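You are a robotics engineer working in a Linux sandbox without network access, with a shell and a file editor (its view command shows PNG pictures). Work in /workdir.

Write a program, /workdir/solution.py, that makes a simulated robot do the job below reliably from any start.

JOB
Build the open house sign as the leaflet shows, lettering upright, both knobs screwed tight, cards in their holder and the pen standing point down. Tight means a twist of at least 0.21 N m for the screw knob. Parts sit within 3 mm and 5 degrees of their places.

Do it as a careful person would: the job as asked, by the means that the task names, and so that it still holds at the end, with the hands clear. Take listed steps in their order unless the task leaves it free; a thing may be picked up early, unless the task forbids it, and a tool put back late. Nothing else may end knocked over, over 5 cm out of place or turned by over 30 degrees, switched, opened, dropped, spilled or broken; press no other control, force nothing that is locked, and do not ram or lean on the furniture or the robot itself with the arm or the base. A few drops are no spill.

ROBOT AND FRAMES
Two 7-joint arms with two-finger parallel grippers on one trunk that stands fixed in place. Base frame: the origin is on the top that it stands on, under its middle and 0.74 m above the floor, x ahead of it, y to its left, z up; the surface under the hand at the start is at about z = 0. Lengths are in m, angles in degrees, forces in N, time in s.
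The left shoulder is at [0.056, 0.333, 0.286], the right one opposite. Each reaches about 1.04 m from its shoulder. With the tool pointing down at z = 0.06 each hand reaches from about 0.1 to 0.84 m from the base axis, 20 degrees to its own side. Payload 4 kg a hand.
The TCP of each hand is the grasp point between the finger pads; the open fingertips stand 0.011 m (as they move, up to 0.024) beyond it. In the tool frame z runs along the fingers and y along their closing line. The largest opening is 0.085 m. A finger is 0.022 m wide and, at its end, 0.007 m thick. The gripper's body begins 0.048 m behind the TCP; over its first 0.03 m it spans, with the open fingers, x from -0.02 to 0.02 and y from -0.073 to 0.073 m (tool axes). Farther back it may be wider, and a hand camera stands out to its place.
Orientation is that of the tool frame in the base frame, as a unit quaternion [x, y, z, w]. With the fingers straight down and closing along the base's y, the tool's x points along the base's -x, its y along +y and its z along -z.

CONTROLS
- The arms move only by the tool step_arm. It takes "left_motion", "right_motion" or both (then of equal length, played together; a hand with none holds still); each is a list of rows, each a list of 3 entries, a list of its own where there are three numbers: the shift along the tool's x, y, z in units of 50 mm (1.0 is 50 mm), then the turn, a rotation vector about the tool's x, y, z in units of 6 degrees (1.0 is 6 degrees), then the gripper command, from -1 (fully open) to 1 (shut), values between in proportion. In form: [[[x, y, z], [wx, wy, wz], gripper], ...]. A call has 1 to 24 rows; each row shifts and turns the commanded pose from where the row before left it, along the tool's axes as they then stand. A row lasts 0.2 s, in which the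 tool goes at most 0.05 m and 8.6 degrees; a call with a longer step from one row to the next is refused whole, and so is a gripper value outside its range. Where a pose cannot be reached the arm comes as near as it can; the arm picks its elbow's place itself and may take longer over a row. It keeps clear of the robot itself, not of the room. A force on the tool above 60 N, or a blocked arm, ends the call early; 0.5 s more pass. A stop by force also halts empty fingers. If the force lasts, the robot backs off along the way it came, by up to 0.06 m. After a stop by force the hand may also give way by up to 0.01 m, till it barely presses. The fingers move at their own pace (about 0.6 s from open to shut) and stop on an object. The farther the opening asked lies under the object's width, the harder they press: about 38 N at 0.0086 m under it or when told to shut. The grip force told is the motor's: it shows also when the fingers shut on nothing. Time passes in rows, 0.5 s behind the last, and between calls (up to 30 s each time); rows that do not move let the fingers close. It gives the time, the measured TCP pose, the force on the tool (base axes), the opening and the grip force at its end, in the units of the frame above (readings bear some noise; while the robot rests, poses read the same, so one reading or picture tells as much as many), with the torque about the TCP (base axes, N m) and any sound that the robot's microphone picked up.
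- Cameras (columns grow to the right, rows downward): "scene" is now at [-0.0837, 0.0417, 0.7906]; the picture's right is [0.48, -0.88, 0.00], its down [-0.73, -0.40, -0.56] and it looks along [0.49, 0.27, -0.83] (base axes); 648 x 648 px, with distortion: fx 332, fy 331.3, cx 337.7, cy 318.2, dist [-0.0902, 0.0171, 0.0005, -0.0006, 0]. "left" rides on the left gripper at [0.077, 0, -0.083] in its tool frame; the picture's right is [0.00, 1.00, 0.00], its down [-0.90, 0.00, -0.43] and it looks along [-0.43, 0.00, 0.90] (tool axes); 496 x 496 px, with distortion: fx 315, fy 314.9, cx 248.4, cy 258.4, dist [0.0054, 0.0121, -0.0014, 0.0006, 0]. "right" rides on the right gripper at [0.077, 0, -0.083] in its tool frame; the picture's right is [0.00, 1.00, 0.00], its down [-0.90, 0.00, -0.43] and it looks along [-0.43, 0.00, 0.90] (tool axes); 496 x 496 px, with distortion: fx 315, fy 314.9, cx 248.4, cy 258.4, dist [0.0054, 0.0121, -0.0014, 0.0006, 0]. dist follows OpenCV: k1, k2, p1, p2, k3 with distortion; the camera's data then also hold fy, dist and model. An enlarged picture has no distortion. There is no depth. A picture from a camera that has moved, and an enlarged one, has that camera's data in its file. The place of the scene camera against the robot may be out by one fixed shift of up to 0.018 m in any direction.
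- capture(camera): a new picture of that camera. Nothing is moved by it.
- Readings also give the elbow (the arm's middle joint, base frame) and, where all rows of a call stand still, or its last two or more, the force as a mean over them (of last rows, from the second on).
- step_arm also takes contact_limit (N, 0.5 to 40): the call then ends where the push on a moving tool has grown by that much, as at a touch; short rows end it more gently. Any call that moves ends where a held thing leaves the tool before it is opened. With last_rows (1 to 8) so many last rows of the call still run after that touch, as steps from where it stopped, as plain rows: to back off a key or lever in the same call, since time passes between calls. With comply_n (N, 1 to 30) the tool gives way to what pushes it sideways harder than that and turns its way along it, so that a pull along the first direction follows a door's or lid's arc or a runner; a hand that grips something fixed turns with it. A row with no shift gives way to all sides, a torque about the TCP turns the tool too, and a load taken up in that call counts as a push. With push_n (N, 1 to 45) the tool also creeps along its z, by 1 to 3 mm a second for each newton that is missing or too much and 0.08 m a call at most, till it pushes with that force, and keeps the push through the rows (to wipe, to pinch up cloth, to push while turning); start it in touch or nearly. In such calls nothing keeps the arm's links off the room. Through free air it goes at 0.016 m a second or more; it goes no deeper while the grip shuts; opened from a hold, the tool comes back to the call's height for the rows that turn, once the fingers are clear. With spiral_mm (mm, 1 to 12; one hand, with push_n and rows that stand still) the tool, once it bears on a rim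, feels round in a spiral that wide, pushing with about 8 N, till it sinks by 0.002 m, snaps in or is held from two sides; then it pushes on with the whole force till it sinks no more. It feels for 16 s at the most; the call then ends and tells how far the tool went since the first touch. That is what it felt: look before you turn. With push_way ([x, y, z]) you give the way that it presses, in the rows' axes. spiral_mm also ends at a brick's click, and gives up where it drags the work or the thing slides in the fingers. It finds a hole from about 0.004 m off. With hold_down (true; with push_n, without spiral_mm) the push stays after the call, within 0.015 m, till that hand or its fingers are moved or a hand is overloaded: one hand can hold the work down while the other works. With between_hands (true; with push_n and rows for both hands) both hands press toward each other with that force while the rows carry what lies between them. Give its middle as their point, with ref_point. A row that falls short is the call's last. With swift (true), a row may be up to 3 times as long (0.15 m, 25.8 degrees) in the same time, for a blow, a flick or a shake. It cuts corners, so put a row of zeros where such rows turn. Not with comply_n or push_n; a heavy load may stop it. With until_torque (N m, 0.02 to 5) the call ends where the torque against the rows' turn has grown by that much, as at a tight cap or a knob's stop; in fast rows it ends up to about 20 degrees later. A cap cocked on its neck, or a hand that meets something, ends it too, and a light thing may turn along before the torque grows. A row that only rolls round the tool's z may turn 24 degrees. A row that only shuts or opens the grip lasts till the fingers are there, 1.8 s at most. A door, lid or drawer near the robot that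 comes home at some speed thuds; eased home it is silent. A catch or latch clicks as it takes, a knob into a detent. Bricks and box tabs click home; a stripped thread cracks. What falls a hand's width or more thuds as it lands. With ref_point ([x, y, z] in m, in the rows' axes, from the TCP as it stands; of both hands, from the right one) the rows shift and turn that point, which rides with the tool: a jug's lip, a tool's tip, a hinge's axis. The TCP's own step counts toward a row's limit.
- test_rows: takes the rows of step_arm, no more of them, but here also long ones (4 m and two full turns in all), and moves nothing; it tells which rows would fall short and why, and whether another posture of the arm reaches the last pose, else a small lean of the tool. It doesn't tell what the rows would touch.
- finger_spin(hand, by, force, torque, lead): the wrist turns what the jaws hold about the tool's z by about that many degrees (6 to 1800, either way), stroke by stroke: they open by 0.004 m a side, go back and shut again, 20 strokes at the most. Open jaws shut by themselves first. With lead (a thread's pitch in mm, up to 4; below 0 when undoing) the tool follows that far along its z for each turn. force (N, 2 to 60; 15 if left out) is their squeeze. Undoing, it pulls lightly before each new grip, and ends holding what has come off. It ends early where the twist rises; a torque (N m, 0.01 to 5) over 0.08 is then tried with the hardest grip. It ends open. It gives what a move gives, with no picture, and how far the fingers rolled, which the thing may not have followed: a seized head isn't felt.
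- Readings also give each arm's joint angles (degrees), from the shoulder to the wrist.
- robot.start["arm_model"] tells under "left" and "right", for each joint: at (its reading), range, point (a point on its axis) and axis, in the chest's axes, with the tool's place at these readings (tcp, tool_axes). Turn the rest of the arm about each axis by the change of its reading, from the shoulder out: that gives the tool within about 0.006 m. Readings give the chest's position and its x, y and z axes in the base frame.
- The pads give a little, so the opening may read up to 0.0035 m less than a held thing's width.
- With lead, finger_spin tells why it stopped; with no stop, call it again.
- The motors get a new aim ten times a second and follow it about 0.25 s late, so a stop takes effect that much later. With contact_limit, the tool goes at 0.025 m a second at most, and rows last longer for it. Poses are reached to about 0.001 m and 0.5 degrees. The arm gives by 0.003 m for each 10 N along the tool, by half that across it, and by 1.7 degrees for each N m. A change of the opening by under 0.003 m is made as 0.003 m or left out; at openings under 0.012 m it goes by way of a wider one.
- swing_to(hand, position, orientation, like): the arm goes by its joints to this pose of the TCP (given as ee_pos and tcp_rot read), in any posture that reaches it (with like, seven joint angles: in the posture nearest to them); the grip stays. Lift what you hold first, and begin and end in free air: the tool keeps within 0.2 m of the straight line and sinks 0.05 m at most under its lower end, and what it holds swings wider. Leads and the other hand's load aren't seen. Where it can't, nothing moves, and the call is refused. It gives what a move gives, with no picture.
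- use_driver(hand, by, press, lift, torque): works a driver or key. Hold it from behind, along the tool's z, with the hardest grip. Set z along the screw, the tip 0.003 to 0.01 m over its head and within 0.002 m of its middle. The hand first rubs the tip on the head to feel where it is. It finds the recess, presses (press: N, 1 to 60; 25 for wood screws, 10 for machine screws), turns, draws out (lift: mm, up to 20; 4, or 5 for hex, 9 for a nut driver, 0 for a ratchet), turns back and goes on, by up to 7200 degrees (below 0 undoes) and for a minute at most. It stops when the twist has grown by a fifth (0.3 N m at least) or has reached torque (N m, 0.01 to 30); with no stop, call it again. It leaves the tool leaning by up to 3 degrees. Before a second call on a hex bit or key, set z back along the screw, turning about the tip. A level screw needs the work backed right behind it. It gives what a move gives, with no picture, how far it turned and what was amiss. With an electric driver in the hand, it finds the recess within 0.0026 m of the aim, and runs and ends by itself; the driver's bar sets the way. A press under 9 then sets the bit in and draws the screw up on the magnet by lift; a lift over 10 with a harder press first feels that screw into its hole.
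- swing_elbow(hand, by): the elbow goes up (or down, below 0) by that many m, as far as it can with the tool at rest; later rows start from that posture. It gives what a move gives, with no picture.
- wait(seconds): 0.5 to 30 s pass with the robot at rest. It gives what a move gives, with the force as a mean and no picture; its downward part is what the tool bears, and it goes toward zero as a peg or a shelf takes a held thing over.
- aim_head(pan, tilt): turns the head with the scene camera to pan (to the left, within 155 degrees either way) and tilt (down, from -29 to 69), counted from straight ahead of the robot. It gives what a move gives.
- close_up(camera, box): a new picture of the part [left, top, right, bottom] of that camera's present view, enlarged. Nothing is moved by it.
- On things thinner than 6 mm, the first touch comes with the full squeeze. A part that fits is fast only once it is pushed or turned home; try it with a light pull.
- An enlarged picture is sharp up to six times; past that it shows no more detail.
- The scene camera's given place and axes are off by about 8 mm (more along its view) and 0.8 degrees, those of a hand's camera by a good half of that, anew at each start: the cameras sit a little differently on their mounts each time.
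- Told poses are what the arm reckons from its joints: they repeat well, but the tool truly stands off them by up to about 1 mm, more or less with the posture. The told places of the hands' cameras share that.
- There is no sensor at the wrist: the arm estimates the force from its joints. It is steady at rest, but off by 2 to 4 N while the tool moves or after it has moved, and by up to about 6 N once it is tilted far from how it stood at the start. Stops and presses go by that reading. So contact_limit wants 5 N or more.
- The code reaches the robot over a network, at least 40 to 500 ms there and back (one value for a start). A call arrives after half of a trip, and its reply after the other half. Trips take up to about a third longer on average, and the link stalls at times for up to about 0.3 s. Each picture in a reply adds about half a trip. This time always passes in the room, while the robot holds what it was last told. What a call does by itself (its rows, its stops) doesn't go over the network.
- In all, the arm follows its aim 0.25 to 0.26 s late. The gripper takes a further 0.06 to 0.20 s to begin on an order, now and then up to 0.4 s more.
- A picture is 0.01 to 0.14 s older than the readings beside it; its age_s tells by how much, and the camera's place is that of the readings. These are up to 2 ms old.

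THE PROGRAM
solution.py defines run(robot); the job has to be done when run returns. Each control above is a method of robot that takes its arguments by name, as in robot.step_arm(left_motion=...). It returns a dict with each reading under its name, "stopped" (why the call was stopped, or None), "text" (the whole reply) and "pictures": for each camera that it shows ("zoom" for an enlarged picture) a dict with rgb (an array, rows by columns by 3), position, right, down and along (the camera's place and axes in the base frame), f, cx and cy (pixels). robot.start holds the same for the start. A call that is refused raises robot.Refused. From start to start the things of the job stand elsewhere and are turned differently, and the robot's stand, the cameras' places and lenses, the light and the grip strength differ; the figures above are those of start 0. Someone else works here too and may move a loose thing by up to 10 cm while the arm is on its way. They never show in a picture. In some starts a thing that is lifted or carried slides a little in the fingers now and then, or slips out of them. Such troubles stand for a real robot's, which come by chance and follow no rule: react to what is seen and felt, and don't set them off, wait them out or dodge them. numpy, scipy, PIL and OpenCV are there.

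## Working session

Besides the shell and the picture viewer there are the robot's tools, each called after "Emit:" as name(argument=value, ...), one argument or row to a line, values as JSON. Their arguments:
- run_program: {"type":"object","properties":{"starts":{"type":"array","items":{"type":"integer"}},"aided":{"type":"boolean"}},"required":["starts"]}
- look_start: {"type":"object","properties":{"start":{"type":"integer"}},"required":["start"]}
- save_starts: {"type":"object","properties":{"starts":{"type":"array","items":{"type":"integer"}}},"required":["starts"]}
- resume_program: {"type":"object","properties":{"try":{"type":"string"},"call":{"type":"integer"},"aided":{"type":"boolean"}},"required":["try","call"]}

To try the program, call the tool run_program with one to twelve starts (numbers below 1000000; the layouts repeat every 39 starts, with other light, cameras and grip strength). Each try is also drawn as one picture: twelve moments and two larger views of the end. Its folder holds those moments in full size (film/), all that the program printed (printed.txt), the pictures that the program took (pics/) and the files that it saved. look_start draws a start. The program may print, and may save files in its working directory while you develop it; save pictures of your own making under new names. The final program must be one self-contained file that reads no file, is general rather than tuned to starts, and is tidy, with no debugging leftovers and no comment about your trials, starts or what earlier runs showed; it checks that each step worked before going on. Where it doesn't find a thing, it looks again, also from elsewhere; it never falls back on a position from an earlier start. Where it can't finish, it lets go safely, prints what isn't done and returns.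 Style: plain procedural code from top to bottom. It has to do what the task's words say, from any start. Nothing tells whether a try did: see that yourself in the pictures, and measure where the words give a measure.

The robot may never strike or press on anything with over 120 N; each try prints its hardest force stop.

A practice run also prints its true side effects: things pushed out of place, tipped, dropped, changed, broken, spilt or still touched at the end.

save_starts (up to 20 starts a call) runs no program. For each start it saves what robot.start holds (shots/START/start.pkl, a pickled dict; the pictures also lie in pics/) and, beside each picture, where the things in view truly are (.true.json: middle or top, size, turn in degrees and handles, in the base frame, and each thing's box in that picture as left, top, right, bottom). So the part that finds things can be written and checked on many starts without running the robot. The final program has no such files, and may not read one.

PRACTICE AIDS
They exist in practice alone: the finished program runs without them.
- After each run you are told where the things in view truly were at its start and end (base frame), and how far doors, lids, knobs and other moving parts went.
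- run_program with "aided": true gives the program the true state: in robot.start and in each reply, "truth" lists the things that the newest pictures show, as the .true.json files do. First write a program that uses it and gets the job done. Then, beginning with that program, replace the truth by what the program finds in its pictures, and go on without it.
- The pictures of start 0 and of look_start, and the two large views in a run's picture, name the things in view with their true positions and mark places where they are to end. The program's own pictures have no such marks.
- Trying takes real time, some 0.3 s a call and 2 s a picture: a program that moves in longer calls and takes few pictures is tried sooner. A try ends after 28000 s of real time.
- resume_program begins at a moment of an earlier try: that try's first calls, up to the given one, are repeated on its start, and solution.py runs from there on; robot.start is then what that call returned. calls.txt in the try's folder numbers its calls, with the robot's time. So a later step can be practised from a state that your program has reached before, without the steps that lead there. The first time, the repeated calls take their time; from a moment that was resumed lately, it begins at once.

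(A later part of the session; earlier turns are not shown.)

```bash
cd /workdir && sed -n 291,524p src/i_job.py; cat sm.py sh.py ed.py build.sh lg
```

```text
        move(hand['way out'][:1], pace=0.015)
    for feel in 0.001 * np.array([0 * Z, 0 * Z, Y, -Y, X, -X]):
        shift, seat = measure_load(place['hosts']), leaning_place(place)
        if shift is None or seat is None:
            if entry:
                raise Trouble('the %s has slid too far in the fingers' % name)
            return lower_by_touch()
        above = holding_at(shifted(seat, shift + feel + (entry + 0.004) * Z))
        move([raised(above, hand['aim'][2, 3]), above], pace=0.01)
        settle()
        lag = np.clip(above[:3, 3] - tool_pose()[:3, 3], -0.002, 0.002) * [1, 1, 0]
        short = lower_into(place, shifted(seat, shift + feel + lag))
        check_load()
        if place['axial']:
            twist_knob(20 if short < enough else -12, **({'push_n': 5} if short < enough else {}))
        if short < enough:
            return
        move([raised(hand['aim'], above[2, 3] + way[1, 2] - entry - 0.004)], pace=0.015)
    raise Trouble('the %s does not go in' % name)


def release():
    name, within = hand['load']
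    things[name].update(pose=tool_pose() @ within, sure=True)
    set_opening(max(things[name]['width'], grip_width()) + RELEASE_PLAY)
    hand['load'] = None


def withdraw(name, way=(0 * Z,)):
    """Takes the open fingers off a part, along a place's way."""
    path = [shifted(hand['aim'], shift) for shift in way]
    top = hover_over(name, path[-1], things[name]['width'])[2, 3]
    hand['way out'] = path + [raised(path[-1], top)]
    move(hand['way out'], pace=0.02)
    hand['way out'] = []


def set_down(name):
    """Puts the held part back in its rack, or on a free spot."""
    thing = things[name]
    place = place_for_load([thing['home']]) if 'home' in thing else None
    place = place or place_for_load(resting_places(name, thing['kind']['rests']))
    if place is None:
        raise Trouble('the %s cannot be put down as it is held' % name)
    put(name, place)
    release()
    withdraw(name, place['way'])
    inspect(name)


def on_stud(name, goals):
    pose = things[name]['pose']
    offs = [pose[:3, 3] - goal['pose'][:3, 3] for goal in goals if goal['axial']]
    return pose[2, 2] > 0.98 and any(norm(off[:2]) < 0.004 and -0.003 < off[2] < 0.0125 for off in offs)


def screw_tight(name):
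    """Grips a knob that stands on its stud from straight above, and turns it until twice running the twist is reached."""
    thing = things[name]
    tools = frame(thing['pose'][:3, 3] + 0.033 * Z) @ turn(Z, heading(hand['aim'][:3, 0]) + 180) @ np.array(ALL_ROUND) @ DOWN
    tool = tools[np.argmin(strain(tools) + norm(tools[:, :3, 0] - hand['aim'][:3, 0]))]
    hand['opening'] = thing['width'] + PICK_PLAY
    if norm(tool[:3, 3] - hand['aim'][:3, 3]) > 0.02:
        travel(hover_over(name, tool, thing['width']))
    hand['way out'] = [hover_over(name, tool, thing['width'])]
    if follow([tool], contact_limit=10):
        raise Trouble('the fingers met something on the way to the ' + name)
    reached = False
    for _ in range(8):
        spun = hand['robot'].finger_spin(hand='left', by=90 if reached else 1800, force=15, torque=TWIST, lead=PITCH)
        hand['readings'] = spun
        hand['aim'] = tool_pose()
        thing['pose'][2, 3] = hand['aim'][2, 3] - 0.033
        before, reached = reached, 'torque asked' in (spun['stopped'] or '')
        if before and reached:
            thing['tight'] = True
            return
    raise Trouble('the %s does not get tight' % name)


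def in_place(name, goals):
    """Whether a part sits at one of the goals, and is tight if it is screwed on."""
    thing, kind, pose = things[name], things[name]['kind'], things[name]['pose']
    for goal in goals:
        for twin in kind['twins']:
            there = goal['pose'] @ twin
            turned = angle(pose[:3, 2], there[:3, 2]) if kind['twins'] is ALL_ROUND else norm(offset(inv(there) @ pose)[3:])
            if norm(apply(pose, kind['middle']) - apply(there, kind['middle'])) < 0.0028 and turned < 4.5:
                return thing['tight'] or not goal['axial']
    return False


def recover(name):
    """After a trouble: notes a part that is lost, and gets the hand back out into free air."""
    settle()
    hand['aim'] = tool_pose()
    things[name]['sure'] = False
    if hand['load'] and not still_held():
        things[name]['pose'] = hand['aim'] @ hand['load'][1]
        hand['load'] = None
    ahead = [pose for pose in hand['way out'] if pose[2, 3] > hand['aim'][2, 3]]
    hand['way out'] = []
    if ahead:
        follow([raised(hand['aim'], ahead[0][2, 3])] + ahead[1:], pace=0.015, contact_limit=15)


def find_sign_again():
    """Looks whether the base is still where it was; if not, finds it anew, with all that is built on it."""
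    before = things['base']['pose']
    look_at('base', 0.4)
    views = both_views(body_points('base'), 0.06)
    if fit_thing('base', before, views, [0.0005, 0.0005, 0, 0, 0, 0.2], 0.001)['share'] > 0.55:
        return
    if not spot('base', views, before[:3, 3], 0.12) or calibrate(views[:1], ['base'], 0, 0.003, 0.003) < 0.55:
        things['base']['pose'] = before
    for thing in things.values():
        if thing['done']:
            thing['pose'] = things['base']['pose'] @ inv(before) @ thing['pose']


def advance(name, goals):
    """Takes a part one step toward its goals: to a rest, to a goal, or down its stud."""
    if not on_stud(name, goals):
        place = take(name, goals)
        put(name, place_for_load([place]) or place)
        release()
        if not place['axial']:
            return withdraw(name, place['way'])
    screw_tight(name)
    withdraw(name)


def bring(name, goals_of, done):
    """Brings a part to one of its goals, by way of rests if need be, until it is seen to be done."""
    last_trouble = None
    for _ in range(12):
        try:
            if hand['load']:
                set_down(name)
                find_sign_again()
            if not things[name]['sure']:
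                locate(name)
            goals = goals_of(name)
            if done(name, goals):
                return
            advance(name, goals)
            inspect(name)
        except Trouble as trouble:
            recover(name)
            if isinstance(trouble, NoGrip) and isinstance(last_trouble, NoGrip):
                raise
            print('%s; trying again' % trouble)
            last_trouble = trouble
    raise Trouble('the %s is not in its place' % name)


def give_up():
    """Puts down whatever the hand still holds: properly if it can, else straight down until it touches."""
    name = hand['load'][0]
    try:
        set_down(name)
    except Trouble:
        recover(name)
    if hand['load']:
        lower_by_touch()
        release()


# ---------------------------------------------------------------- the job

ORDER = ['first post', 'second post', 'green strip', 'red panel', 'blue strip', 'rail',
         'first knob', 'second knob', 'holder', 'cards', 'pen']


def goals_for(name):
    """Where a part belongs, going by the parts that are already in the sign."""
    base = things['base']['pose']
    posts = ('first post', 'second post')
    if name in posts:
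        seats = [base @ frame([POST_X, -POST_Y, 0]), base @ frame([POST_X, POST_Y, 0]) @ turn(Z, 180)]
        other = things[posts[name == posts[0]]]['pose']
        return [make_place(seat, 0.018, ['base'], give=2) for seat in seats if norm(seat[:3, 3] - other[:3, 3]) > 0.02]
    tops = [apply(things[post]['pose'], POST_HEIGHT * Z) for post in posts]
    if name.endswith('knob'):
        other = things['second knob' if name == 'first knob' else 'first knob']['pose']
        return [make_place(frame([*top[:2], base[2, 3] + POST_HEIGHT + 0.01]), 0.01, [post, 'rail'], give=2, axial=True)
                for post, top in zip(posts, tops) if norm(top - other[:3, 3]) > 0.03]
    if name == 'pen':
        return [make_place(base @ frame(PEN_HOLE), 0.018, ['base'], give=2)]
    if name in ('holder', 'cards'):
        seat, entry, host = base @ frame(RECESS), 0.007, 'base'
        if name == 'cards':
            holder = things['holder']['pose']
            seat, entry, host = frame([*apply(holder, 0.028 * Z)[:2], seat[2, 3] + 0.004], base[:3, :3]), 0.024, 'holder'
        return [make_place(seat @ turn(Y, -lean), entry, [host], -0.02 * base[:3, 0], 0.2 * lean ** 2, 3)
                for lean in (0, 2.5, 5)]
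    height = {'green strip': 0, 'red panel': 0.03, 'blue strip': 0.116, 'rail': POST_HEIGHT}[name]
    line = (tops[1] - tops[0]) * np.sign((tops[1] - tops[0]) @ base[:3, 1])
    seat = frame([*np.mean(tops, 0)[:2], base[2, 3] + height]) @ turn(Z, heading(line) - 90)
    return [make_place(seat, POST_HEIGHT + 0.02 - height, posts, give=1.2 if name == 'red panel' else 2.5)]


def stand_knobs_up():
    """Stands the knobs on their feet while there is still room to get at them from the side."""
    for name in ('first knob', 'second knob'):
        try:
            bring(name, lambda knob: resting_places(knob, UPRIGHT), lambda knob, _: things[knob]['pose'][2, 2] > 0.98)
        except NoGrip:
            print('The %s is left lying until there is more room.' % name)


def build():
    for name in ORDER:
        if not things[name]['done']:
            bring(name, goals_for, in_place)
            things[name]['done'] = True


def run(robot):
    hand.update(robot=robot, readings=robot.start, opening=WIDEST, load=None)
    hand['aim'], hand['way out'] = tool_pose(), []
    things.update({name: dict(kind=kind, pose=None, rack=[], sure=False, moved=False, tight=False, done=False, doubts=0.0)
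                   for name, kind in make_kit().items()})
    try:
        park_right_arm()
        move([raised(hand['aim'], 0.42)])
        survey()
        stand_knobs_up()
        build()
    except Trouble as trouble:
        print('Stopped: %s. Not in place: %s.' % (trouble, ', '.join(name for name in ORDER if not things[name]['done'])))
    if hand['load']:
        give_up()
    follow([lifted(hand['aim'], 0.38)], contact_limit=20)
# summary of runs: python sm.py 021 [022 ...] or a range 021-032
import sys,glob,pickle,re,numpy as np
ids=[]
for a in sys.argv[1:]:
    ids+=['%03d'%i for i in range(int(a.split('-')[0]),int(a.split('-')[-1])+1)]
for i in ids:
  for d in glob.glob('/workdir/runs/'+i+'_*'):
    try: L=open(d+'/log.txt').read().split('\n')
    except OSError: print(d,'no log'); continue
    out=[]
    for l in L:
        if re.search('TROUBLE|Stopped|STOPPED|SOUND|REFUSED|Error|stop: (?!step_arm contact|finger_spin the twist)|Traceback|PRINT (?!.*trying again)',l): out.append('    '+re.sub(r' +',' ',l)[:150])
    picks=sum('grip 0.000' in l for l in L); low=sum('lowered' in l for l in L)
    verdict=''
    try:
        T=pickle.load(open(d+'/end.pkl','rb')); B=[np.array(t['centre']) for t in T if t['name']=='sign base'][0]*[1,1,0]
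        G={'grooved post':[(.035,-.098,.109),(.035,.098,.109)],'green sign strip':[(.035,0,.049)],'red sign panel':[(.035,0,.107)],'blue sign strip':[(.035,0,.165)],'cap rail':[(.035,0,.186)],'screw knob':[(.035,-.098,.21),(.035,.098,.21)],'card holder':[(-.03,.04,.041)],'business card pack':[(-.03,.04,.057)],'guest pen':[(-.03,-.075,.08)]}
        bad=[];worst=0;wt=0
        for n,gs in G.items():
            for g in gs:
                c=[t for t in T if t['name']==n]
                if not c: bad.append(n+'?'); continue
                t=min(c,key=lambda t:np.linalg.norm(t['centre']-B-g)); e=np.linalg.norm(t['centre']-B-g)*1e3
                a=max(t['tilt'],0 if n in('screw knob','guest pen') else abs((t['yaw']+180)%180-90))
                if e>3 or a>5: bad.append('%s %.0fmm %.0fdeg'%(n,e,a))
                else: worst=max(worst,e); wt=max(wt,a)
        verdict=('OK' if not bad else 'BAD '+'; '.join(bad[:4]))+' worst %.1fmm %.0fdeg'%(worst,wt)
    except Exception as e: verdict='(no truth)'
    print(d.split('/')[-1],[l for l in L if 'END' in l],'picks',picks,'lowerings',low,verdict)
    print('\n'.join(out[:7]+['    ... %d more'%(len(out)-8)]*(len(out)>8)+out[7:][-1:]))
exec(open('/workdir/off.py').read())
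openrun(sys.argv[1]); ids=[int(a) for a in sys.argv[4:]]
tile([shot(i,others=len(ids)<3) for i in ids],int(sys.argv[2]),'/workdir/a.png',int(sys.argv[3]))
def sub(f,a,b,n=1):
    p='/workdir/src/'+f+'.py' if '/' not in f and '.' not in f else f
    s=open(p).read()
    assert s.count(a)>=1,('missing',f,a[:60])
    assert n!=1 or s.count(a)==1,('ambiguous',f,a[:60])
    open(p,'w').write(s.replace(a,b))
def fn(f,name,new):
    import re
    p='/workdir/src/'+f+'.py'; s=open(p).read()
    m=re.search(r'^def '+name+r'\(.*?(?=^\S|\Z)',s[s.index('def '+name+'('):],re.S|re.M) 
    i=s.index('\ndef '+name+'(')+1
    m=re.search(r'\n\n\n(?=\S)|\n\Z',s[i:])
    open(p,'w').write(s[:i]+new.strip('\n')+s[i+m.start():])
#!/bin/sh
# usage: build.sh [devfile]  -> solution.py
cat src/[a-z]_*.py $1 > solution.py
#!/bin/bash
# lg RUN [from_call] [to_call]
awk -v a=${2:-24} -v b=${3:-99999} '($1+0>=a && $1+0<=b) || $1+0==0' /workdir/runs/$1*/log.txt | grep -v " swing " | cut -c1-210
```

```bash
cd /workdir && ls runs/ | tail -30; ls runs/023_start64 runs/023_start64/film | head -50; python sm.py 23; du -sh runs; df -h . | tail -1
```

```text
008_start40
009_start7
010_start7
011_start7
012_start7
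013_start7
014_start7
015_start7
016_start7
017_start7
018_start7
019_start7
020_start7
021_start0
021_start3
021_start4
021_start6
022_start28
023_start0
023_start40
023_start41
023_start51
023_start54
023_start55
023_start59
023_start64
023_start66
023_start67
023_start7
023_start72
runs/023_start64:
calls.txt
end.pkl
film
film.png
first.pkl
log.txt
pics
printed.txt
rec.pkl
solution.py

runs/023_start64/film:
00_0s.png
01_45s.png
02_82s.png
03_132s.png
04_191s.png
05_276s.png
06_382s.png
07_525s.png
08_815s.png
09_998s.png
10_1178s.png
11_1251s.png
023_start0 ['391 608.1 END cpu 100 pics 100'] picks 12 lowerings 12 BAD cap rail 11mm 5deg; screw knob 231mm 0deg; screw knob 341mm 0deg; card holder 318mm 64deg worst 2.0mm 0deg
    Traceback (most recent call last):
    ValueError: operands could not be broadcast together with shapes (0,) (540,) 
023_start67 ['358 739.0 END cpu 102 pics 95'] picks 6 lowerings 9 (no truth)
    326 673.1 TROUBLE in put : the green strip has slid too far in the fingers
    341 698.3 TROUBLE in put : the green strip has slid too far in the fingers
    353 718.2 TROUBLE in bring : the green strip is not in its place
    353 718.2 PRINT Stopped: the green strip is not in its place. Not in place: green strip, red panel, blue strip, rail, first knob, second knob, holder,
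023_start41 ['366 612.5 END cpu 129 pics 97'] picks 9 lowerings 11 BAD red sign panel 268mm 0deg; blue sign strip 300mm 0deg; cap rail 190mm 0deg; screw knob 231mm 0deg worst 0.0mm 0deg
    349 573.5 TROUBLE in put : the green strip has slid too far in the fingers
    361 589.7 TROUBLE in bring : the green strip is not in its place
    361 589.7 PRINT Stopped: the green strip is not in its place. Not in place: green strip, red panel, blue strip, rail, first knob, second knob, holder,
023_start40 ['108 236.8 END cpu 36 pics 35'] picks 0 lowerings 0 (no truth)
    107 232.8 TROUBLE in locate : the holder was not found
    107 232.8 PRINT Stopped: the holder was not found. Not in place: first post, second post, green strip, red panel, blue strip, rail, first knob, second
023_start59 ['236 380.8 END cpu 59 pics 56'] picks 6 lowerings 6 (no truth)
    212 335.1 TROUBLE in put : the green strip has slid too far in the fingers
    220 347.6 TROUBLE in put : the green strip has slid too far in the fingers
    231 361.9 TROUBLE in bring : the green strip is not in its place
    231 361.9 PRINT Stopped: the green strip is not in its place. Not in place: green strip, red panel, blue strip, rail, first knob, second knob, holder,
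023_start66 ['539 1264.5 END cpu 135 pics 127'] picks 16 lowerings 14 (no truth)
    345 534.7 stop: step_arm stopped in row 4 (left hand): the held thing left the tool; the commanded pose is now the measured one F [0.0, 0.0, -0.6] w 0
    346 537.2 TROUBLE in move : the arm was stopped: stopped in row 4 (left hand): the held thing left the tool; the commanded pose is now the measured on
    500 1159.7 TROUBLE in take : the holder is not rightly between the fingers
    521 1206.3 TROUBLE in take : the holder is not rightly between the fingers
    531 1225.5 TROUBLE in plan_move : there is no way to grip the holder
    537 1241.4 TROUBLE in plan_move : there is no way to grip the holder
    538 1254.5 PRINT Stopped: there is no way to grip the holder. Not in place: holder, cards, pen.
023_start51 ['446 1366.0 END cpu 103 pics 104'] picks 13 lowerings 11 BAD screw knob 194mm 123deg; card holder 361mm 40deg; business card pack 394mm 17deg; guest pen 226mm 0deg worst 1.4mm 3deg
     81 150.2 stop: step_arm stopped in row 9 (left hand): the held thing left the tool; the commanded pose is now the measured one F [-1.4, -0.3, 1.5] w 
     81 150.2 SOUND ['thud']
     82 153.7 TROUBLE in move : the arm was stopped: stopped in row 9 (left hand): the held thing left the tool; the commanded pose is now the measured on
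    385 768.0 stop: step_arm stopped in row 4 (left hand): the held thing left the tool; the commanded pose is now the measured one F [-0.1, -0.5, 1.2] w 
    385 768.0 SOUND ['thud']
    386 770.3 TROUBLE in move : the arm was stopped: stopped in row 4 (left hand): the held thing left the tool; the commanded pose is now the measured on
    416 809.6 stop: finger_spin the grip shut on nothing F [0.3, 0.5, 0.9] w 0.0075
    ... 3 more
    445 1358.2 PRINT Stopped: there is no way to grip the second knob. Not in place: second knob, holder, cards, pen.
023_start7 ['217 329.8 END cpu 57 pics 55'] picks 6 lowerings 5 (no truth)
    201 302.6 stop: step_arm stopped in row 4 (left hand): the held thing left the tool; the commanded pose is now the measured one F [0.7, 0.5, 0.4] w 0.
    201 302.6 SOUND ['thud']
    202 304.9 TROUBLE in move : the arm was stopped: stopped in row 4 (left hand): the held thing left the tool; the commanded pose is now the measured on
    209 311.9 TROUBLE in plan_move : there is no way to grip the green strip
    215 318.4 TROUBLE in plan_move : there is no way to grip the green strip
    216 321.1 PRINT Stopped: there is no way to grip the green strip. Not in place: green strip, red panel, blue strip, rail, first knob, second knob, hol
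023_start55 ['346 526.5 END cpu 85 pics 87'] picks 9 lowerings 11 (no truth)
    231 357.6 TROUBLE in put : the green strip has slid too far in the fingers
    277 418.1 TROUBLE in put : the green strip has slid too far in the fingers
    324 483.1 TROUBLE in put : the green strip has slid too far in the fingers
    332 494.6 TROUBLE in put : the green strip has slid too far in the fingers
    341 506.7 TROUBLE in bring : the green strip is not in its place
    341 506.7 PRINT Stopped: the green strip is not in its place. Not in place: green strip, red panel, blue strip, rail, first knob, second knob, holder,
023_start72 ['567 1254.2 END cpu 117 pics 130'] picks 17 lowerings 17 BAD grooved post 3mm 1deg; grooved post 3mm 2deg; screw knob 3mm 0deg; screw knob 3mm 0deg worst 2.2mm 2deg
    371 734.2 TROUBLE in measure_load : the second post or the rail is not where it was
    462 1076.1 TROUBLE in take : the cards is not rightly between the fingers
023_start64 ['549 1250.6 END cpu 118 pics 128'] picks 15 lowerings 20 OK worst 1.4mm 3deg
    482 1123.5 TROUBLE in plan_move : there is no way to grip the cards
023_start54 ['296 530.0 END cpu 76 pics 70'] picks 3 lowerings 2 (no truth)
    118 218.5 stop: step_arm stopped in row 3 (left hand): the held thing left the tool; the commanded pose is now the measured one F [0.1, -0.4, -1.4] w 
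    119 221.0 TROUBLE in move : the arm was stopped: stopped in row 3 (left hand): the held thing left the tool; the commanded pose is now the measured on
    158 272.8 TROUBLE in take : the fingers met something on the way to the second knob
    173 300.2 TROUBLE in take : the fingers met something on the way to the second knob
    189 331.4 TROUBLE in take : the fingers met something on the way to the second knob
    204 357.7 TROUBLE in take : the fingers met something on the way to the second knob
    218 380.0 TROUBLE in take : the fingers met something on the way to the second knob
    ... 6 more
    295 517.4 PRINT Stopped: the second knob is not in its place. Not in place: first post, second post, green strip, red panel, blue strip, rail, first k
1.1G	runs
/dev/vda        252G  2.6G   79G   4% /
```

View /workdir/start0/pics/000_scene.png

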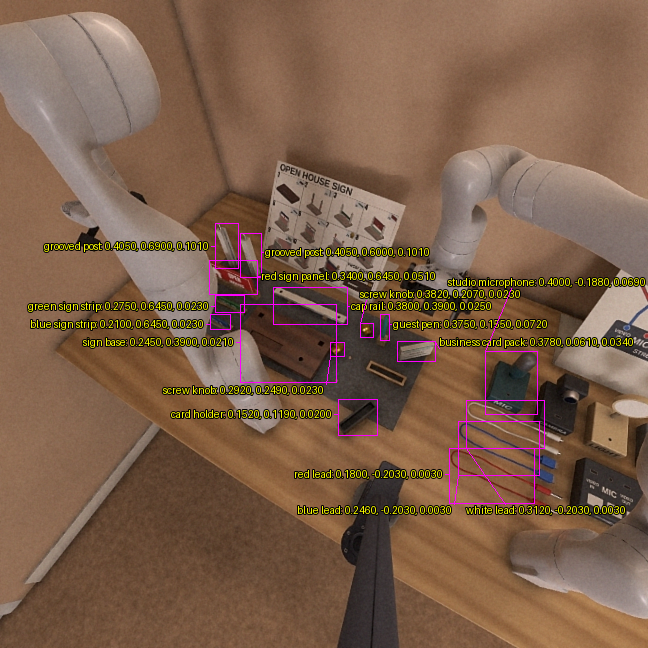

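View /workdir/runs/023_start64/film.png

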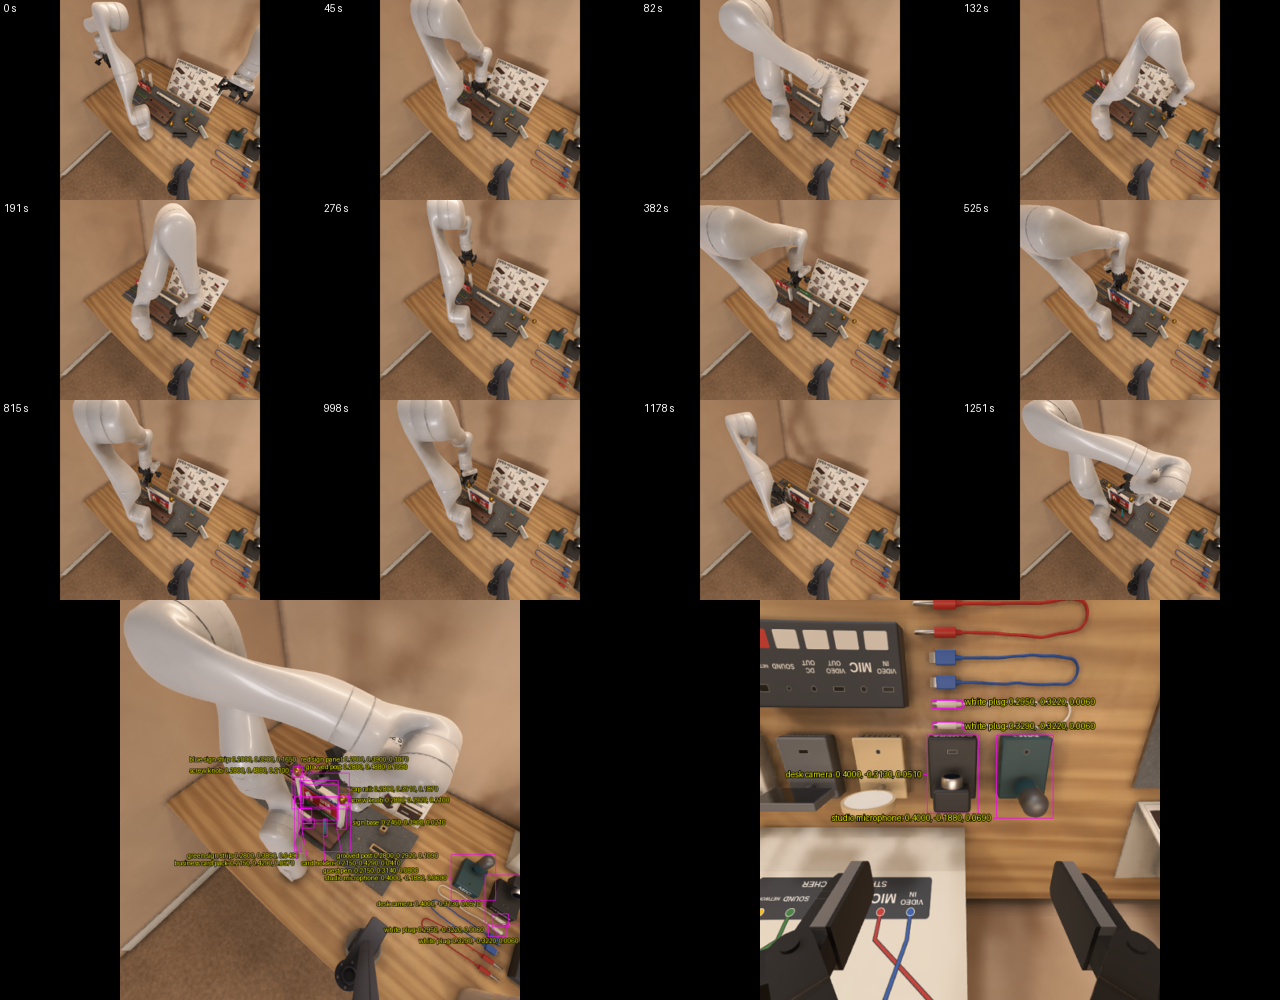

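```bash
cd /workdir && cat runs/023_start64/printed.txt | cut -c1-1500; ./lg 023_start64 0 260 | cut -c1-170
```

```text
 11  23.0 spot mat (0.3052 0.3841 0.0040 y89.5 t0.0) 1.0s
 11  23.0 calibrate 0.58 [-0.5  5.1 -4.6 -0.  -0.2 -0.1] 
 11  23.0 spot base (0.2445 0.3897 0.0210 y89.9 t0.0) 1.3s
 11  23.0 calibrate 0.88 [-1.1  5.7 -2.8 -0.  -0.2 -0.2] (0.2444 0.3895 0.0210 y90.1 t0.0)
 11  23.0 spot leaflet (0.5380 0.2606 0.1334 y91.7 t31.0) 0.5s
 11  23.0 spot rail (0.3796 0.3896 0.0250 y89.9 t0.0) err[-0.4 -0.4  0. ] T[y-90 t0] 0.6s
 11  23.0 spot first post (0.4046 0.5994 0.0985 y-92.3 t0.0) err[-0.4 -0.6 -2.5] T[y90 t0] 0.7s
 11  23.0 spot second post (0.4055 0.6897 0.0985 y87.8 t0.0) err[ 0.5 -0.3 -2.5] T[y-90 t0] 0.6s
 11  23.0 spot red panel (0.3395 0.6437 0.0510 y89.8 t0.0) err[-0.5 -1.3  0. ] T[y-90 t0] 0.2s
 11  23.0 spot green strip (0.2751 0.6437 0.0230 y90.2 t0.0) err[ 0.1 -1.3  0. ] T[y-90 t0] 0.5s
 11  23.0 spot blue strip (0.2072 0.6429 0.0230 y-90.9 t0.0) err[-2.8 -2.1  0. ] T[y-90 t0] 0.6s
 11  23.0 spot pen (0.3740 0.1544 0.0720 y95.3 t0.0) err[-1.  -0.6  0. ] T[y-90 t0] 0.2s
 11  23.0 spot first knob (0.3153 0.1681 0.0241 y165.1 t100.0) err[-0.7 -1.9  1.1] T[y-108 t90] 0.3s
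 11  23.0 spot second knob (0.2181 0.2336 0.0241 y-164.8 t100.0) err[-0.9 -2.4  1.1] T[y109 t90] 0.3s
 11  23.0 spot holder (0.1941 0.1401 0.0220 y126.9 t0.0) err[ 5.1 -1.9  0. ] T[y-54 t0] 1.3s
 11  23.0 spot cards (0.2985 0.0159 0.0255 y-117.7 t0.0) err[-0.5 -4.1 -6.5] T[y63 t10] 0.2s
 21  52.4 calibrate 0.92 [-1.4  5.6 -2.1 -0.  -0.1 -0.2] (0.2448 0.3894 0.0210 y90.0 t0.0) err[-0.2 -0.6  0. ] T[y-90 t0]
 21  52.4 calibrate 0.92 [-1.5  5.6 -2.2 -0.  -0.1 -0.2] (0.2448 0.3894 0.0210 y90.0 t0.0) err[-0.2 -0.6  0. ] T[y-90 t0]
 25  57.8 calibrate 0.86 [-5.1 -0.9  9.7 -0.6  0.4  0. ] (0.2448 0.3894 0.0210 y90.0 t0.0)
 25  57.8 calibrate 0.86 [-5.2 -1.   9.8 -0.6  0.4  0. ] (0.2448 0.3894 0.0210 y90.0 t0.0)
 31  71.0    fit cards pic 30 n 1 sh 0.44 p 0.43 (0.2986 0.0162 0.0259 y-117.2 t0.5) err[-0.4 -3.8 -6.1] T[y63 t10] 
 31  71.0    fit cards pic 30 n 8 sh 0.53 p 0.46 (0.2977 0.0171 0.0264 y-121.4 t9.0) err[-1.3 -2.9 -5.6] T[y63 t10] 
 31  71.0    fit cards pic 30 n 10 sh 0.52 p 0.59 (0.2997 0.0202 0.0268 y-121.6 t8.3) err[ 0.7  0.2 -5.2] T[y63 t10] 
 31  71.0    fit cards pic 30 n 1 sh 0.52 p 0.58 (0.2996 0.0202 0.0266 y-121.6 t8.8) err[ 0.6  0.2 -5.4] T[y63 t10] 
 36  77.4    fit holder pic 35 n 1 sh 0.53 p 0.39 (0.1945 0.1406 0.0220 y126.3 t0.9) err[ 5.5 -1.4  0. ] T[y-54 t0] 
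 36  77.4    fit holder pic 35 n 24 sh 0.55 p 0.42 (0.1929 0.1392 0.0227 y125.9 t11.6) err[ 3.9 -2.8  0.7] T[y-54 t0] 
 36  77.4    fit holder pic 35 n 10 sh 0.75 p 0.45 (0.1888 0.1416 0.0221 y126.2 t1.4) err[-0.2 -0.4  0.1] T[y-54 t0] 
 36  77.4    fit holder pic 35 n 1 sh 0.76 p 0.44 (0.1888 0.1416 0.0221 y126.2 t1.7) err[-0.2 -0.4  0.1] T[y-54 t0] 
 36  77.4    fit holder pic 35 n 1 sh 0.73 p 0.44 (0.1886 0.1414 0.0220 y126.3 t0.0) err[-0.4 -0.6  0. ] T[y-54 t0] 
 41  85.4    fit second knob pic 40 n 1 sh 0.52 p 0.91 (0.2186 0.2342 0.0249 y-164.5 t98.2) err[-0.4 -1.8  1.9] T[y109 t90] 
 41  85.4    fit second knob pic 40 n 6 sh 0.79 p 0.93 (0.2188 0.2349 0.0231 y-160.3 t90.0) err[-0.2 -1.1  0.1] T[y109 t90] 
 41  85.4    fit second knob pic 40 n 10 sh 0.79 p 0.93 (0.2188 0.2349 0.0231 y-160.4 t90.1) err[-0.2 -1.1  0.1] T[y109 t90] 
 41  85.4    fit second knob pic 40 n 1 sh 0.79 p 0.93 (0.2189 0.2349 0.0232 y-160.4 t90.1) err[-0.1 -1.1  0.2] T[y109 t90] 
 41  85.4    fit second knob pic 40 n 1 sh 0.79 p 0.93 (0.2188 0.2350 0.0227 y-160.3 t90.0) err[-0.2 -1.  -0.3] T[y109 t90] 
 46  91.0    fit first knob pic 45 n 1 sh 0.64 p 0.92 (0.3153 0.1692 0.0235 y162.5 t99.8) err[-0.7 -0.8  0.5] T[y-108 t90] 
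 46  91.0    fit first knob pic 45 n 6 sh 0.67 p 0.90 (0.3151 0.1690 0.0233 y159.6 t89.5) err[-0.9 -1.   0.3] T[y-108 t90] 
 46  91.0    fit first knob pic 45 n 10 sh 0.82 p 0.91 (0.3151 0.1693 0.0233 y162.3 t89.9) err[-0.9 -0.7  0.3] T[y-108 t90] 
 46  91.0    fit first knob pic 45 n 1 sh 0.81 p 0.93 (0.3151 0.1693 0.0234 y162.3 t90.0) err[-0.9 -0.7  0.4] T[y-108 t90] 
 46  91.0    fit first knob pic 45 n 1 sh 0.80 p 0.93 (0.3150 0.1694 0.0227 y162.3 t90.0) err[-1.  -0.6 -0.3] T[y-108 t90] 
 46  91.0 === bring first knob
 46  91.0 plan first knob cost 15.7 tool (0.313 0.164 0.040 lean 34 cam -108) grasp [-17.   -5.   18.5] to [0.415, 0.086, 0.023] t90 7.5s
 50 106.5    fit first knob pic 50 n 1 sh 0.85 p 0.89 (0.3150 0.1689 0.0227 y162.1 t90.0) err[-1.  -1.1 -0.3] T[y-108 t90] 
 50 106.5 plan first knob cost 11.5 tool (0.314 0.164 0.040 lean 34 cam -108) grasp [-17.   -5.   18.5] to [0.415, 0.086, 0.023] t90 0.0s
 54 112.9 grip 0.000 -> 0.0367 44.0
 61 122.0    fit first knob pic 60 n 1 sh 0.73 p 0.88 (0.4048 0.0694 0.0519 y-120.2 t90.1) err[-0.2 -0.6  0.9] T[y150 t90] 
 61 122.0 load moved [-0.9  0.1 -0.4 -0.  -0.1  0.1] host shift [0. 0. 0.] w 0.0367
 64 125.5    stop: step_arm contact F [-0.5, 1.5, 1.7] w 0.0367
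 65 128.0 lowered short 1.0 (0.402 0.072 0.040 lean 0 cam -30) F [-0.5, 1.5, 1.7]
 66 129.0 grip 0.046 -> 0.0464 0.0
 70 131.9    fit first knob pic 69 n 1 sh 0.59 p 0.87 (0.4056 0.0692 0.0232 y-120.2 t92.5) err[-1.4  0.2  0.2] T[y150 t90] 
 70 131.9    fit first knob pic 69 n 6 sh 0.88 p 0.90 (0.4074 0.0678 0.0237 y-120.1 t91.4) err[ 0.4 -1.2  0.7] T[y150 t90] 
 70 131.9    fit first knob pic 69 n 10 sh 0.89 p 0.89 (0.4074 0.0678 0.0237 y-120.2 t91.4) err[ 0.4 -1.2  0.7] T[y150 t90] 
 70 131.9    fit first knob pic 69 n 1 sh 0.87 p 0.90 (0.4074 0.0678 0.0237 y-120.1 t91.4) err[ 0.4 -1.2  0.7] T[y150 t90] 
 70 131.9    fit first knob pic 69 n 1 sh 0.78 p 0.92 (0.4070 0.0679 0.0227 y-119.3 t90.0) err[-0.  -1.1 -0.3] T[y150 t90] 
 70 131.9 plan first knob cost 4.0 tool (0.400 0.056 0.037 lean 53 cam -119) grasp [-0.  14.3 32.4] to [0.405, 0.07, 0.008] t0 2.4s
 75 144.0    fit first knob pic 75 n 1 sh 0.66 p 0.97 (0.4073 0.0680 0.0227 y-119.2 t90.0) err[ 0.3 -1.  -0.3] T[y150 t90] 
 75 144.0 plan first knob cost -0.5 tool (0.400 0.056 0.037 lean 53 cam -119) grasp [-0.  14.3 32.4] to [0.405, 0.07, 0.008] t0 0.1s
 79 150.4 grip 0.000 -> 0.0300 43.8
 87 162.4    fit first knob pic 86 n 1 sh 0.73 p 0.97 (0.4059 0.0697 0.0555 y74.7 t0.4) err[-0.1 -0.3  0.5] T[y61 t1] 
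 87 162.4 load moved [-0.3  0.   0.   0.   0.2  0. ] host shift [0. 0. 0.] w 0.03
 90 165.8    stop: step_arm contact F [0.9, 1.6, 2.2] w 0.03
 91 168.3 lowered short 0.5 (0.415 0.080 0.041 lean 37 cam -135) F [0.9, 1.6, 2.2]
 92 169.4 grip 0.039 -> 0.0382 0.1
 96 172.3    fit first knob pic 95 n 1 sh 0.78 p 0.97 (0.4058 0.0693 0.0268 y75.2 t2.2) err[-0.2 -0.7 -0.2] T[y61 t0] 
 96 172.3    fit first knob pic 95 n 1 sh 0.74 p 0.97 (0.4057 0.0695 0.0267 y76.1 t0.0) err[-0.3 -0.5 -0.3] T[y61 t0] 
 96 172.3 === bring second knob
 96 172.3 plan second knob cost 23.0 tool (0.222 0.226 0.038 lean 16 cam -70) grasp [-17.    5.   18.5] to [0.405, 0.211, 0.023] t90 5.6s
102 189.3    fit second knob pic 102 n 1 sh 0.85 p 0.88 (0.2188 0.2352 0.0227 y-159.8 t90.0) err[-0.2 -0.8 -0.3] T[y109 t90] 
102 189.3 plan second knob cost 18.5 tool (0.222 0.226 0.038 lean 16 cam -70) grasp [-17.    5.   18.5] to [0.405, 0.211, 0.023] t90 0.0s
106 195.8 grip 0.000 -> 0.0367 43.6
113 206.1    fit second knob pic 112 n 1 sh 0.90 p 0.88 (0.4056 0.2294 0.0504 y90.0 t90.0) err[ 0.6 -0.6 -1.6] T[y-2 t89] 
113 206.1 load moved [-0.4  0.3  1.2 -0.  -0.2  0.1] host shift [0. 0. 0.] w 0.0367
116 209.5    stop: step_arm contact F [0.2, 1.0, 1.3] w 0.0367
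117 212.0 lowered short -1.0 (0.400 0.230 0.040 lean 0 cam -180) F [-0.1, 1.1, 1.2]
118 213.1 grip 0.046 -> 0.0464 0.0
122 215.7    fit second knob pic 121 n 1 sh 0.82 p 0.91 (0.4049 0.2299 0.0236 y90.8 t90.5) err[-0.1 -0.1  0.6] T[y0 t90] 
122 215.7    fit second knob pic 121 n 1 sh 0.82 p 0.91 (0.4054 0.2299 0.0227 y91.4 t90.0) err[ 0.4 -0.1 -0.3] T[y0 t90] 
122 215.7 plan second knob cost 8.2 tool (0.405 0.240 0.039 lean 38 cam 92) grasp [-0.  16.5 28.4] to [0.435, -0.01, 0.0] t0 1.8s
130 238.6    fit second knob pic 130 n 1 sh 0.71 p 0.92 (0.4052 0.2303 0.0227 y90.8 t90.0) err[ 0.2  0.3 -0.3] T[y0 t90] 
130 238.6 plan second knob cost 3.7 tool (0.405 0.240 0.039 lean 38 cam 91) grasp [-0.  16.5 28.4] to [0.435, -0.01, 0.0] t0 0.1s
134 245.0 grip 0.000 -> 0.0296 43.7
142 258.9    fit second knob pic 141 n 1 sh 0.71 p 0.97 (0.4347 -0.0115 0.0464 y-135.1 t1.6) err[-0.3 -0.5 -0.6] T[y-124 t0] 
142 258.9 load moved [-0.4  0.1  0.1 -0.  -1.5 -0. ] host shift [0. 0. 0.] w 0.0296
145 263.2 lowered short -0.5 (0.421 -0.019 0.028 lean 54 cam 30) F [-0.5, 1.2, 4.8]
146 264.8 grip 0.039 -> 0.0382 0.1
150 267.6    fit second knob pic 149 n 1 sh 0.74 p 0.98 (0.4354 -0.0111 0.0172 y-134.8 t0.2) err[-0.6 -1.1 -1.8] T[y-124 t0] 
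150 267.6    fit second knob pic 149 n 1 sh 0.73 p 0.98 (0.4350 -0.0113 0.0187 y-136.2 t0.0) err[-1.  -1.3 -0.3] T[y-124 t0] 
150 267.6 === bring first post
156 277.1    fit first post pic 155 n 1 sh 0.77 p 0.32 (0.4046 0.5992 0.1006 y-90.5 t0.2) err[-0.4 -0.8 -0.4] T[y90 t0] 
156 277.1    fit first post pic 155 n 36 sh 0.83 p 0.32 (0.4045 0.5992 0.1005 y89.7 t0.2) err[-0.5 -0.8 -0.5] T[y90 t0] 
156 277.1    fit first post pic 155 n 10 sh 0.84 p 0.32 (0.4047 0.5993 0.1012 y89.7 t0.1) err[-0.3 -0.7  0.2] T[y90 t0] 
156 277.1    fit first post pic 155 n 1 sh 0.83 p 0.32 (0.4046 0.5993 0.1009 y89.7 t0.2) err[-0.4 -0.7 -0.1] T[y90 t0] 
156 277.1    fit first post pic 155 n 1 sh 0.72 p 0.31 (0.4037 0.5982 0.0985 y90.2 t0.0) err[-1.3 -1.8 -2.5] T[y90 t0] 
156 277.1 plan first post cost 0.6 tool (0.404 0.598 0.154 lean 0 cam 0) grasp [  0.   0. 130.] to [0.28, 0.291, 0.034] t0 0.0s
159 283.9    fit first post pic 159 n 1 sh 0.78 p 0.30 (0.4033 0.5996 0.0985 y91.2 t0.0) err[-1.7 -0.4 -2.5] T[y90 t0] 
159 283.9 plan first post cost -3.7 tool (0.403 0.600 0.154 lean 0 cam 1) grasp [  0.   0. 130.] to [0.28, 0.291, 0.034] t0 0.0s
163 290.0 grip 0.000 -> 0.0199 43.8
171 299.3    fit first post pic 170 n 1 sh 0.84 p 0.63 (0.2809 0.2910 0.1429 y90.0 t0.5) err[-1.1 -1.  -1.1] T[y89 t0] host 0.86
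171 299.3 load moved [ 0.6  0.2 -2.4  0.   0.7 -0.1] host shift [ 0.2 -0.2  0. ] w 0.0199
174 302.6    stop: step_arm contact F [-0.7, 0.0, 0.8] w 0.0199
175 305.8 lowered short 0.0 (0.280 0.292 0.162 lean 1 cam -0) F [-0.9, 0.0, 0.7]
176 306.9 grip 0.029 -> 0.0289 0.1
180 309.9    fit first post pic 179 n 1 sh 0.79 p 0.73 (0.2796 0.2909 0.1087 y90.0 t0.1) err[-0.4 -1.1 -0.3] T[y90 t0] 
180 309.9 in place first post [-0.1 -0.5  0.2 -0.  -0.1  0. ]
180 309.9 === bring second post
186 318.6    fit second post pic 185 n 1 sh 0.54 p 0.22 (0.4047 0.6888 0.0994 y89.0 t0.1) err[-0.3 -1.2 -1.6] T[y-90 t0] 
186 318.6    fit second post pic 185 n 36 sh 0.82 p 0.22 (0.4046 0.6887 0.1005 y-89.6 t0.3) err[-0.4 -1.3 -0.5] T[y-90 t0] 
186 318.6    fit second post pic 185 n 10 sh 0.82 p 0.22 (0.4046 0.6887 0.1005 y-89.6 t0.3) err[-0.4 -1.3 -0.5] T[y-90 t0] 
186 318.6    fit second post pic 185 n 1 sh 0.82 p 0.22 (0.4047 0.6888 0.1009 y-89.6 t0.2) err[-0.3 -1.2 -0.1] T[y-90 t0] 
186 318.6    fit second post pic 185 n 1 sh 0.69 p 0.21 (0.4038 0.6879 0.0985 y-89.6 t0.0) err[-1.2 -2.1 -2.5] T[y-90 t0] 
186 318.6 plan second post cost 0.6 tool (0.404 0.688 0.154 lean 0 cam 0) grasp [  0.   0. 130.] to [0.28, 0.487, 0.034] t0 0.0s
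189 325.2    fit second post pic 189 n 1 sh 0.70 p 0.27 (0.4033 0.6893 0.0985 y-89.5 t0.0) err[-1.7 -0.7 -2.5] T[y-90 t0] 
189 325.2 plan second post cost -3.7 tool (0.403 0.689 0.154 lean 0 cam 0) grasp [  0.   0. 130.] to [0.28, 0.487, 0.034] t0 0.0s
193 331.1 grip 0.000 -> 0.0199 43.8
200 338.0    fit second post pic 199 n 1 sh 0.84 p 0.28 (0.2811 0.4869 0.1427 y-90.0 t0.8) err[-0.9 -0.1 -0.3] T[y-90 t0] host 0.91
200 338.0 load moved [ 0.9  0.2 -2.1  0.3  0.6 -0. ] host shift [0.  0.2 0. ] w 0.0199
203 341.3    stop: step_arm contact F [0.1, 0.6, 1.6] w 0.0199
204 344.5 lowered short 0.1 (0.279 0.488 0.162 lean 1 cam -0) F [0.2, 0.7, 1.4]
205 345.6 grip 0.029 -> 0.0289 0.0
209 348.6    fit second post pic 208 n 1 sh 0.88 p 0.48 (0.2803 0.4871 0.1104 y-90.3 t0.1) err[ 0.3 -0.9  1.4] T[y-90 t0] 
209 348.6 in place second post [-0.3  0.3  1.9  0.  -0.1 -0.2]
209 348.6 === bring green strip
215 355.6    fit green strip pic 214 n 1 sh 0.64 p 0.83 (0.2753 0.6443 0.0228 y90.7 t0.3) err[ 0.3 -0.7 -0.2] T[y-90 t0] 
215 355.6    fit green strip pic 214 n 3 sh 0.73 p 0.87 (0.2748 0.6443 0.0226 y90.2 t1.4) err[-0.2 -0.7 -0.4] T[y-90 t0] 
215 355.6    fit green strip pic 214 n 10 sh 0.74 p 0.84 (0.2750 0.6443 0.0221 y90.2 t3.0) err[ 0.  -0.7 -0.9] T[y-90 t0] 
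215 355.6    fit green strip pic 214 n 1 sh 0.86 p 0.74 (0.2759 0.6444 0.0198 y90.2 t7.8) err[ 0.9 -0.6 -3.2] T[y-90 t0] 
215 355.6 plan green strip cost 13.4 tool (0.272 0.669 0.046 lean 8 cam -89) grasp [ 0. 24. 42.] to [0.28, 0.389, 0.034] t0 0.1s
220 368.0    fit green strip pic 220 n 1 sh 0.56 p 0.88 (0.2758 0.6441 0.0198 y90.0 t7.8) err[ 0.8 -0.9 -3.2] T[y-90 t0] 
220 368.0 plan green strip cost 8.7 tool (0.272 0.669 0.046 lean 8 cam -90) grasp [ 0. 24. 42.] to [0.28, 0.389, 0.034] t0 0.0s
224 374.0 grip 0.000 -> 0.0059 42.4
232 384.3    fit green strip pic 231 n 1 sh 0.61 p 0.66 (0.2797 0.3873 0.2315 y89.7 t1.1) err[-0.3 -2.7 -2.5] T[y-90 t1] host 0.63
232 384.3    fit green strip pic 231 n 46 sh 0.76 p 0.92 (0.2798 0.3915 0.2316 y89.7 t1.8) err[-0.2  1.5 -2.4] T[y-90 t1] 
232 384.3    fit green strip pic 231 n 1 sh 0.80 p 0.89 (0.2799 0.3911 0.2322 y89.7 t1.8) err[-0.1  1.1 -1.8] T[y-90 t1] host 0.64
232 384.3 load moved [-1.9  0.1 -2.5  0.7 -1.4  0. ] host shift [0.1 0.3 0. ] w 0.0059
238 393.2    fit green strip pic 237 n 1 sh 0.69 p 0.84 (0.2791 0.3866 0.1797 y89.7 t2.1) err[ 0.1 -1.4 -2.3] T[y-90 t2] 
238 393.2    fit green strip pic 237 n 46 sh 0.82 p 0.81 (0.2793 0.3888 0.1804 y89.8 t1.3) err[ 0.3  0.8 -1.6] T[y-90 t2] 
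238 393.2    fit green strip pic 237 n 1 sh 0.83 p 0.82 (0.2793 0.3888 0.1803 y89.8 t1.3) err[ 0.3  0.8 -1.7] T[y-90 t2] 
238 393.2 load moved [ 0.8  0.3 -0.2  0.4 -0.2 -0.1] host shift [0. 0. 0.] w 0.0059
239 393.2    stop: step_arm contact F [-0.8, 0.5, 2.9] w 0.0059
240 403.9 lowered short 0.9 (0.280 0.414 0.074 lean 1 cam -90) F [-0.9, 0.7, 2.6]
241 405.0 grip 0.015 -> 0.0148 0.1
245 409.2    fit green strip pic 244 n 1 sh 0.84 p 0.91 (0.2791 0.3902 0.0484 y89.9 t0.0) err[ 0.1  1.2 -0.6] T[y-90 t0] 
245 409.2    fit green strip pic 244 n 1 sh 0.77 p 0.92 (0.2790 0.3902 0.0490 y89.9 t0.0) err[0.  1.2 0. ] T[y-90 t0] 
245 409.2 in place green strip [-1.   1.2  0.   0.   0.   0.2]
245 409.2 === bring red panel
252 422.7    fit red panel pic 251 n 1 sh 0.76 p 0.89 (0.3400 0.6440 0.0504 y90.1 t0.6) err[-0.  -1.  -0.6] T[y-90 t0] 
252 422.7    fit red panel pic 251 n 3 sh 0.77 p 0.91 (0.3406 0.6438 0.0506 y90.3 t1.3) err[ 0.6 -1.2 -0.4] T[y-90 t0] 
252 422.7    fit red panel pic 251 n 10 sh 0.84 p 0.83 (0.3420 0.6433 0.0500 y90.7 t3.9) err[ 2.  -1.7 -1. ] T[y-90 t0] 
252 422.7    fit red panel pic 251 n 1 sh 0.90 p 0.86 (0.3422 0.6435 0.0469 y90.9 t5.8) err[ 2.2 -1.5 -4.1] T[y-90 t0] 
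252 422.7 plan red panel cost 0.7 tool (0.338 0.646 0.093 lean 5 cam 91) grasp [ 0.  0. 89.] to [0.28, 0.389, 0.064] t0 0.2s
255 427.6    fit red panel pic 255 n 1 sh 0.63 p 0.92 (0.3421 0.6434 0.0469 y91.0 t5.8) err[ 2.1 -1.6 -4.1] T[y-90 t0] 
255 427.6 plan red panel cost -3.6 tool (0.338 0.646 0.093 lean 5 cam 91) grasp [ 0.  0. 89.] to [0.28, 0.389, 0.064] t0 0.1s
259 433.6 grip 0.000 -> 0.0059 42.4
```

```bash
cd /workdir && python sm.py 21 | cut -c1-200; echo; ./lg 023_start51 66 112 | grep -v " n [0-9][0-9]* sh.*xxxx" | cut -c1-170 | awk '!/fit /||NR%3==0'; sed -n '79,83p' runs/023_start51/calls.txt | cut -c1-250
```

```text
021_start6 ['500 1364.9 END cpu 68 pics 119'] picks 15 lowerings 18 OK worst 1.4mm 3deg

021_start3 [' 36  69.4 END cpu 9 pics 12'] picks 0 lowerings 0 (no truth)
     35 67.3 PRINT Stopped: the head camera does not show the base. Not in place: first post, second post, green strip, red panel, blue strip, rail, first
021_start0 ['286 420.4 END cpu 47 pics 77'] picks 7 lowerings 8 (no truth)
     37 70.5 TROUBLE in plan_move : there is no way to grip the first knob
     44 81.5 TROUBLE in plan_move : there is no way to grip the first knob
     46 89.5 PRINT The first knob is left lying until there is more room.
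    276 395.0 TROUBLE in plan_move : there is no way to grip the first knob
    283 405.5 TROUBLE in plan_move : there is no way to grip the first knob
    285 413.0 PRINT Stopped: there is no way to grip the first knob. Not in place: first knob, second knob, holder, cards, pen.
021_start4 ['467 1120.0 END cpu 66 pics 111'] picks 15 lowerings 15 OK worst 1.4mm 4deg


 66 126.1 lowered short -0.6 (0.464 0.194 0.037 lean 45 cam -120) F [-1.5, 0.6, 3.9]
 67 127.6 grip 0.039 -> 0.0383 0.0
 71 130.3    fit first knob pic 70 n 1 sh 0.73 p 0.95 (0.4555 0.1813 0.0277 y59.8 t1.6) err[-0.5  0.3  0.7] T[y56 t0] 
 71 130.3 === bring second knob
 71 130.3 plan second knob cost 22.6 tool (0.520 0.406 0.035 lean 20 cam -139) grasp [ 0.  17.5 19.3] to [0.275, 0.067, 0.023] t90 7.4s
 74 141.9 plan second knob cost 18.4 tool (0.520 0.406 0.035 lean 20 cam -138) grasp [ 0.  17.5 19.3] to [0.275, 0.067, 0.023] t90 0.0s
 78 147.8 grip 0.000 -> 0.0299 40.9
 81 150.2    stop: step_arm stopped in row 9 (left hand): the held thing left the tool; the commanded pose is now the measured one F [-1.4, -0.3, 1.5] w 0.0
 81 150.2    SOUND ['thud']
 82 153.7 TROUBLE in move : the arm was stopped: stopped in row 9 (left hand): the held thing left the tool; the commanded pose is now the measured one
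 83 154.8 PRINT the arm was stopped: stopped in row 9 (left hand): the held thing left the tool; the commanded pose is now the measured one; trying again
 90 164.7    fit second knob pic 89 n 6 sh 0.71 p 0.97 (0.5216 0.3526 0.0165 y-130.1 t99.1) err[-0.4  0.6  1.5] T[y143 t90] 
 90 164.7    fit second knob pic 89 n 1 sh 0.61 p 0.96 (0.5210 0.3525 0.0147 y-127.9 t90.0) err[-1.   0.5 -0.3] T[y143 t90] 
 90 164.7 plan second knob cost 25.1 tool (0.517 0.348 0.032 lean 8 cam 52) grasp [ 0.  17.5 24.7] to [0.275, 0.067, 0.023] t90 5.6s
 93 175.2 plan second knob cost 26.6 tool (0.521 0.353 0.032 lean 14 cam 149) grasp [-17.   -5.   18.5] to [0.256, 0.067, 0.023] t90 0.1s
 97 183.7 plan second knob cost 26.2 tool (0.520 0.352 0.032 lean 23 cam -128) grasp [ 0.  17.6 20.1] to [0.275, 0.067, 0.023] t90 0.1s
105 204.2    fit second knob pic 105 n 1 sh 0.80 p 0.96 (0.5213 0.3530 0.0147 y-127.9 t90.0) err[-0.7  1.  -0.3] T[y143 t90] 
105 204.2 plan second knob cost 21.7 tool (0.520 0.352 0.032 lean 23 cam -128) grasp [ 0.  17.6 20.1] to [0.275, 0.067, 0.023] t90 0.0s
109 210.1 grip 0.000 -> 0.0299 40.5
79 149.0 s step_arm
80 150.2 s step_arm
81 152.6 s step_arm
82 153.7 s wait
83 154.8 s wait
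```

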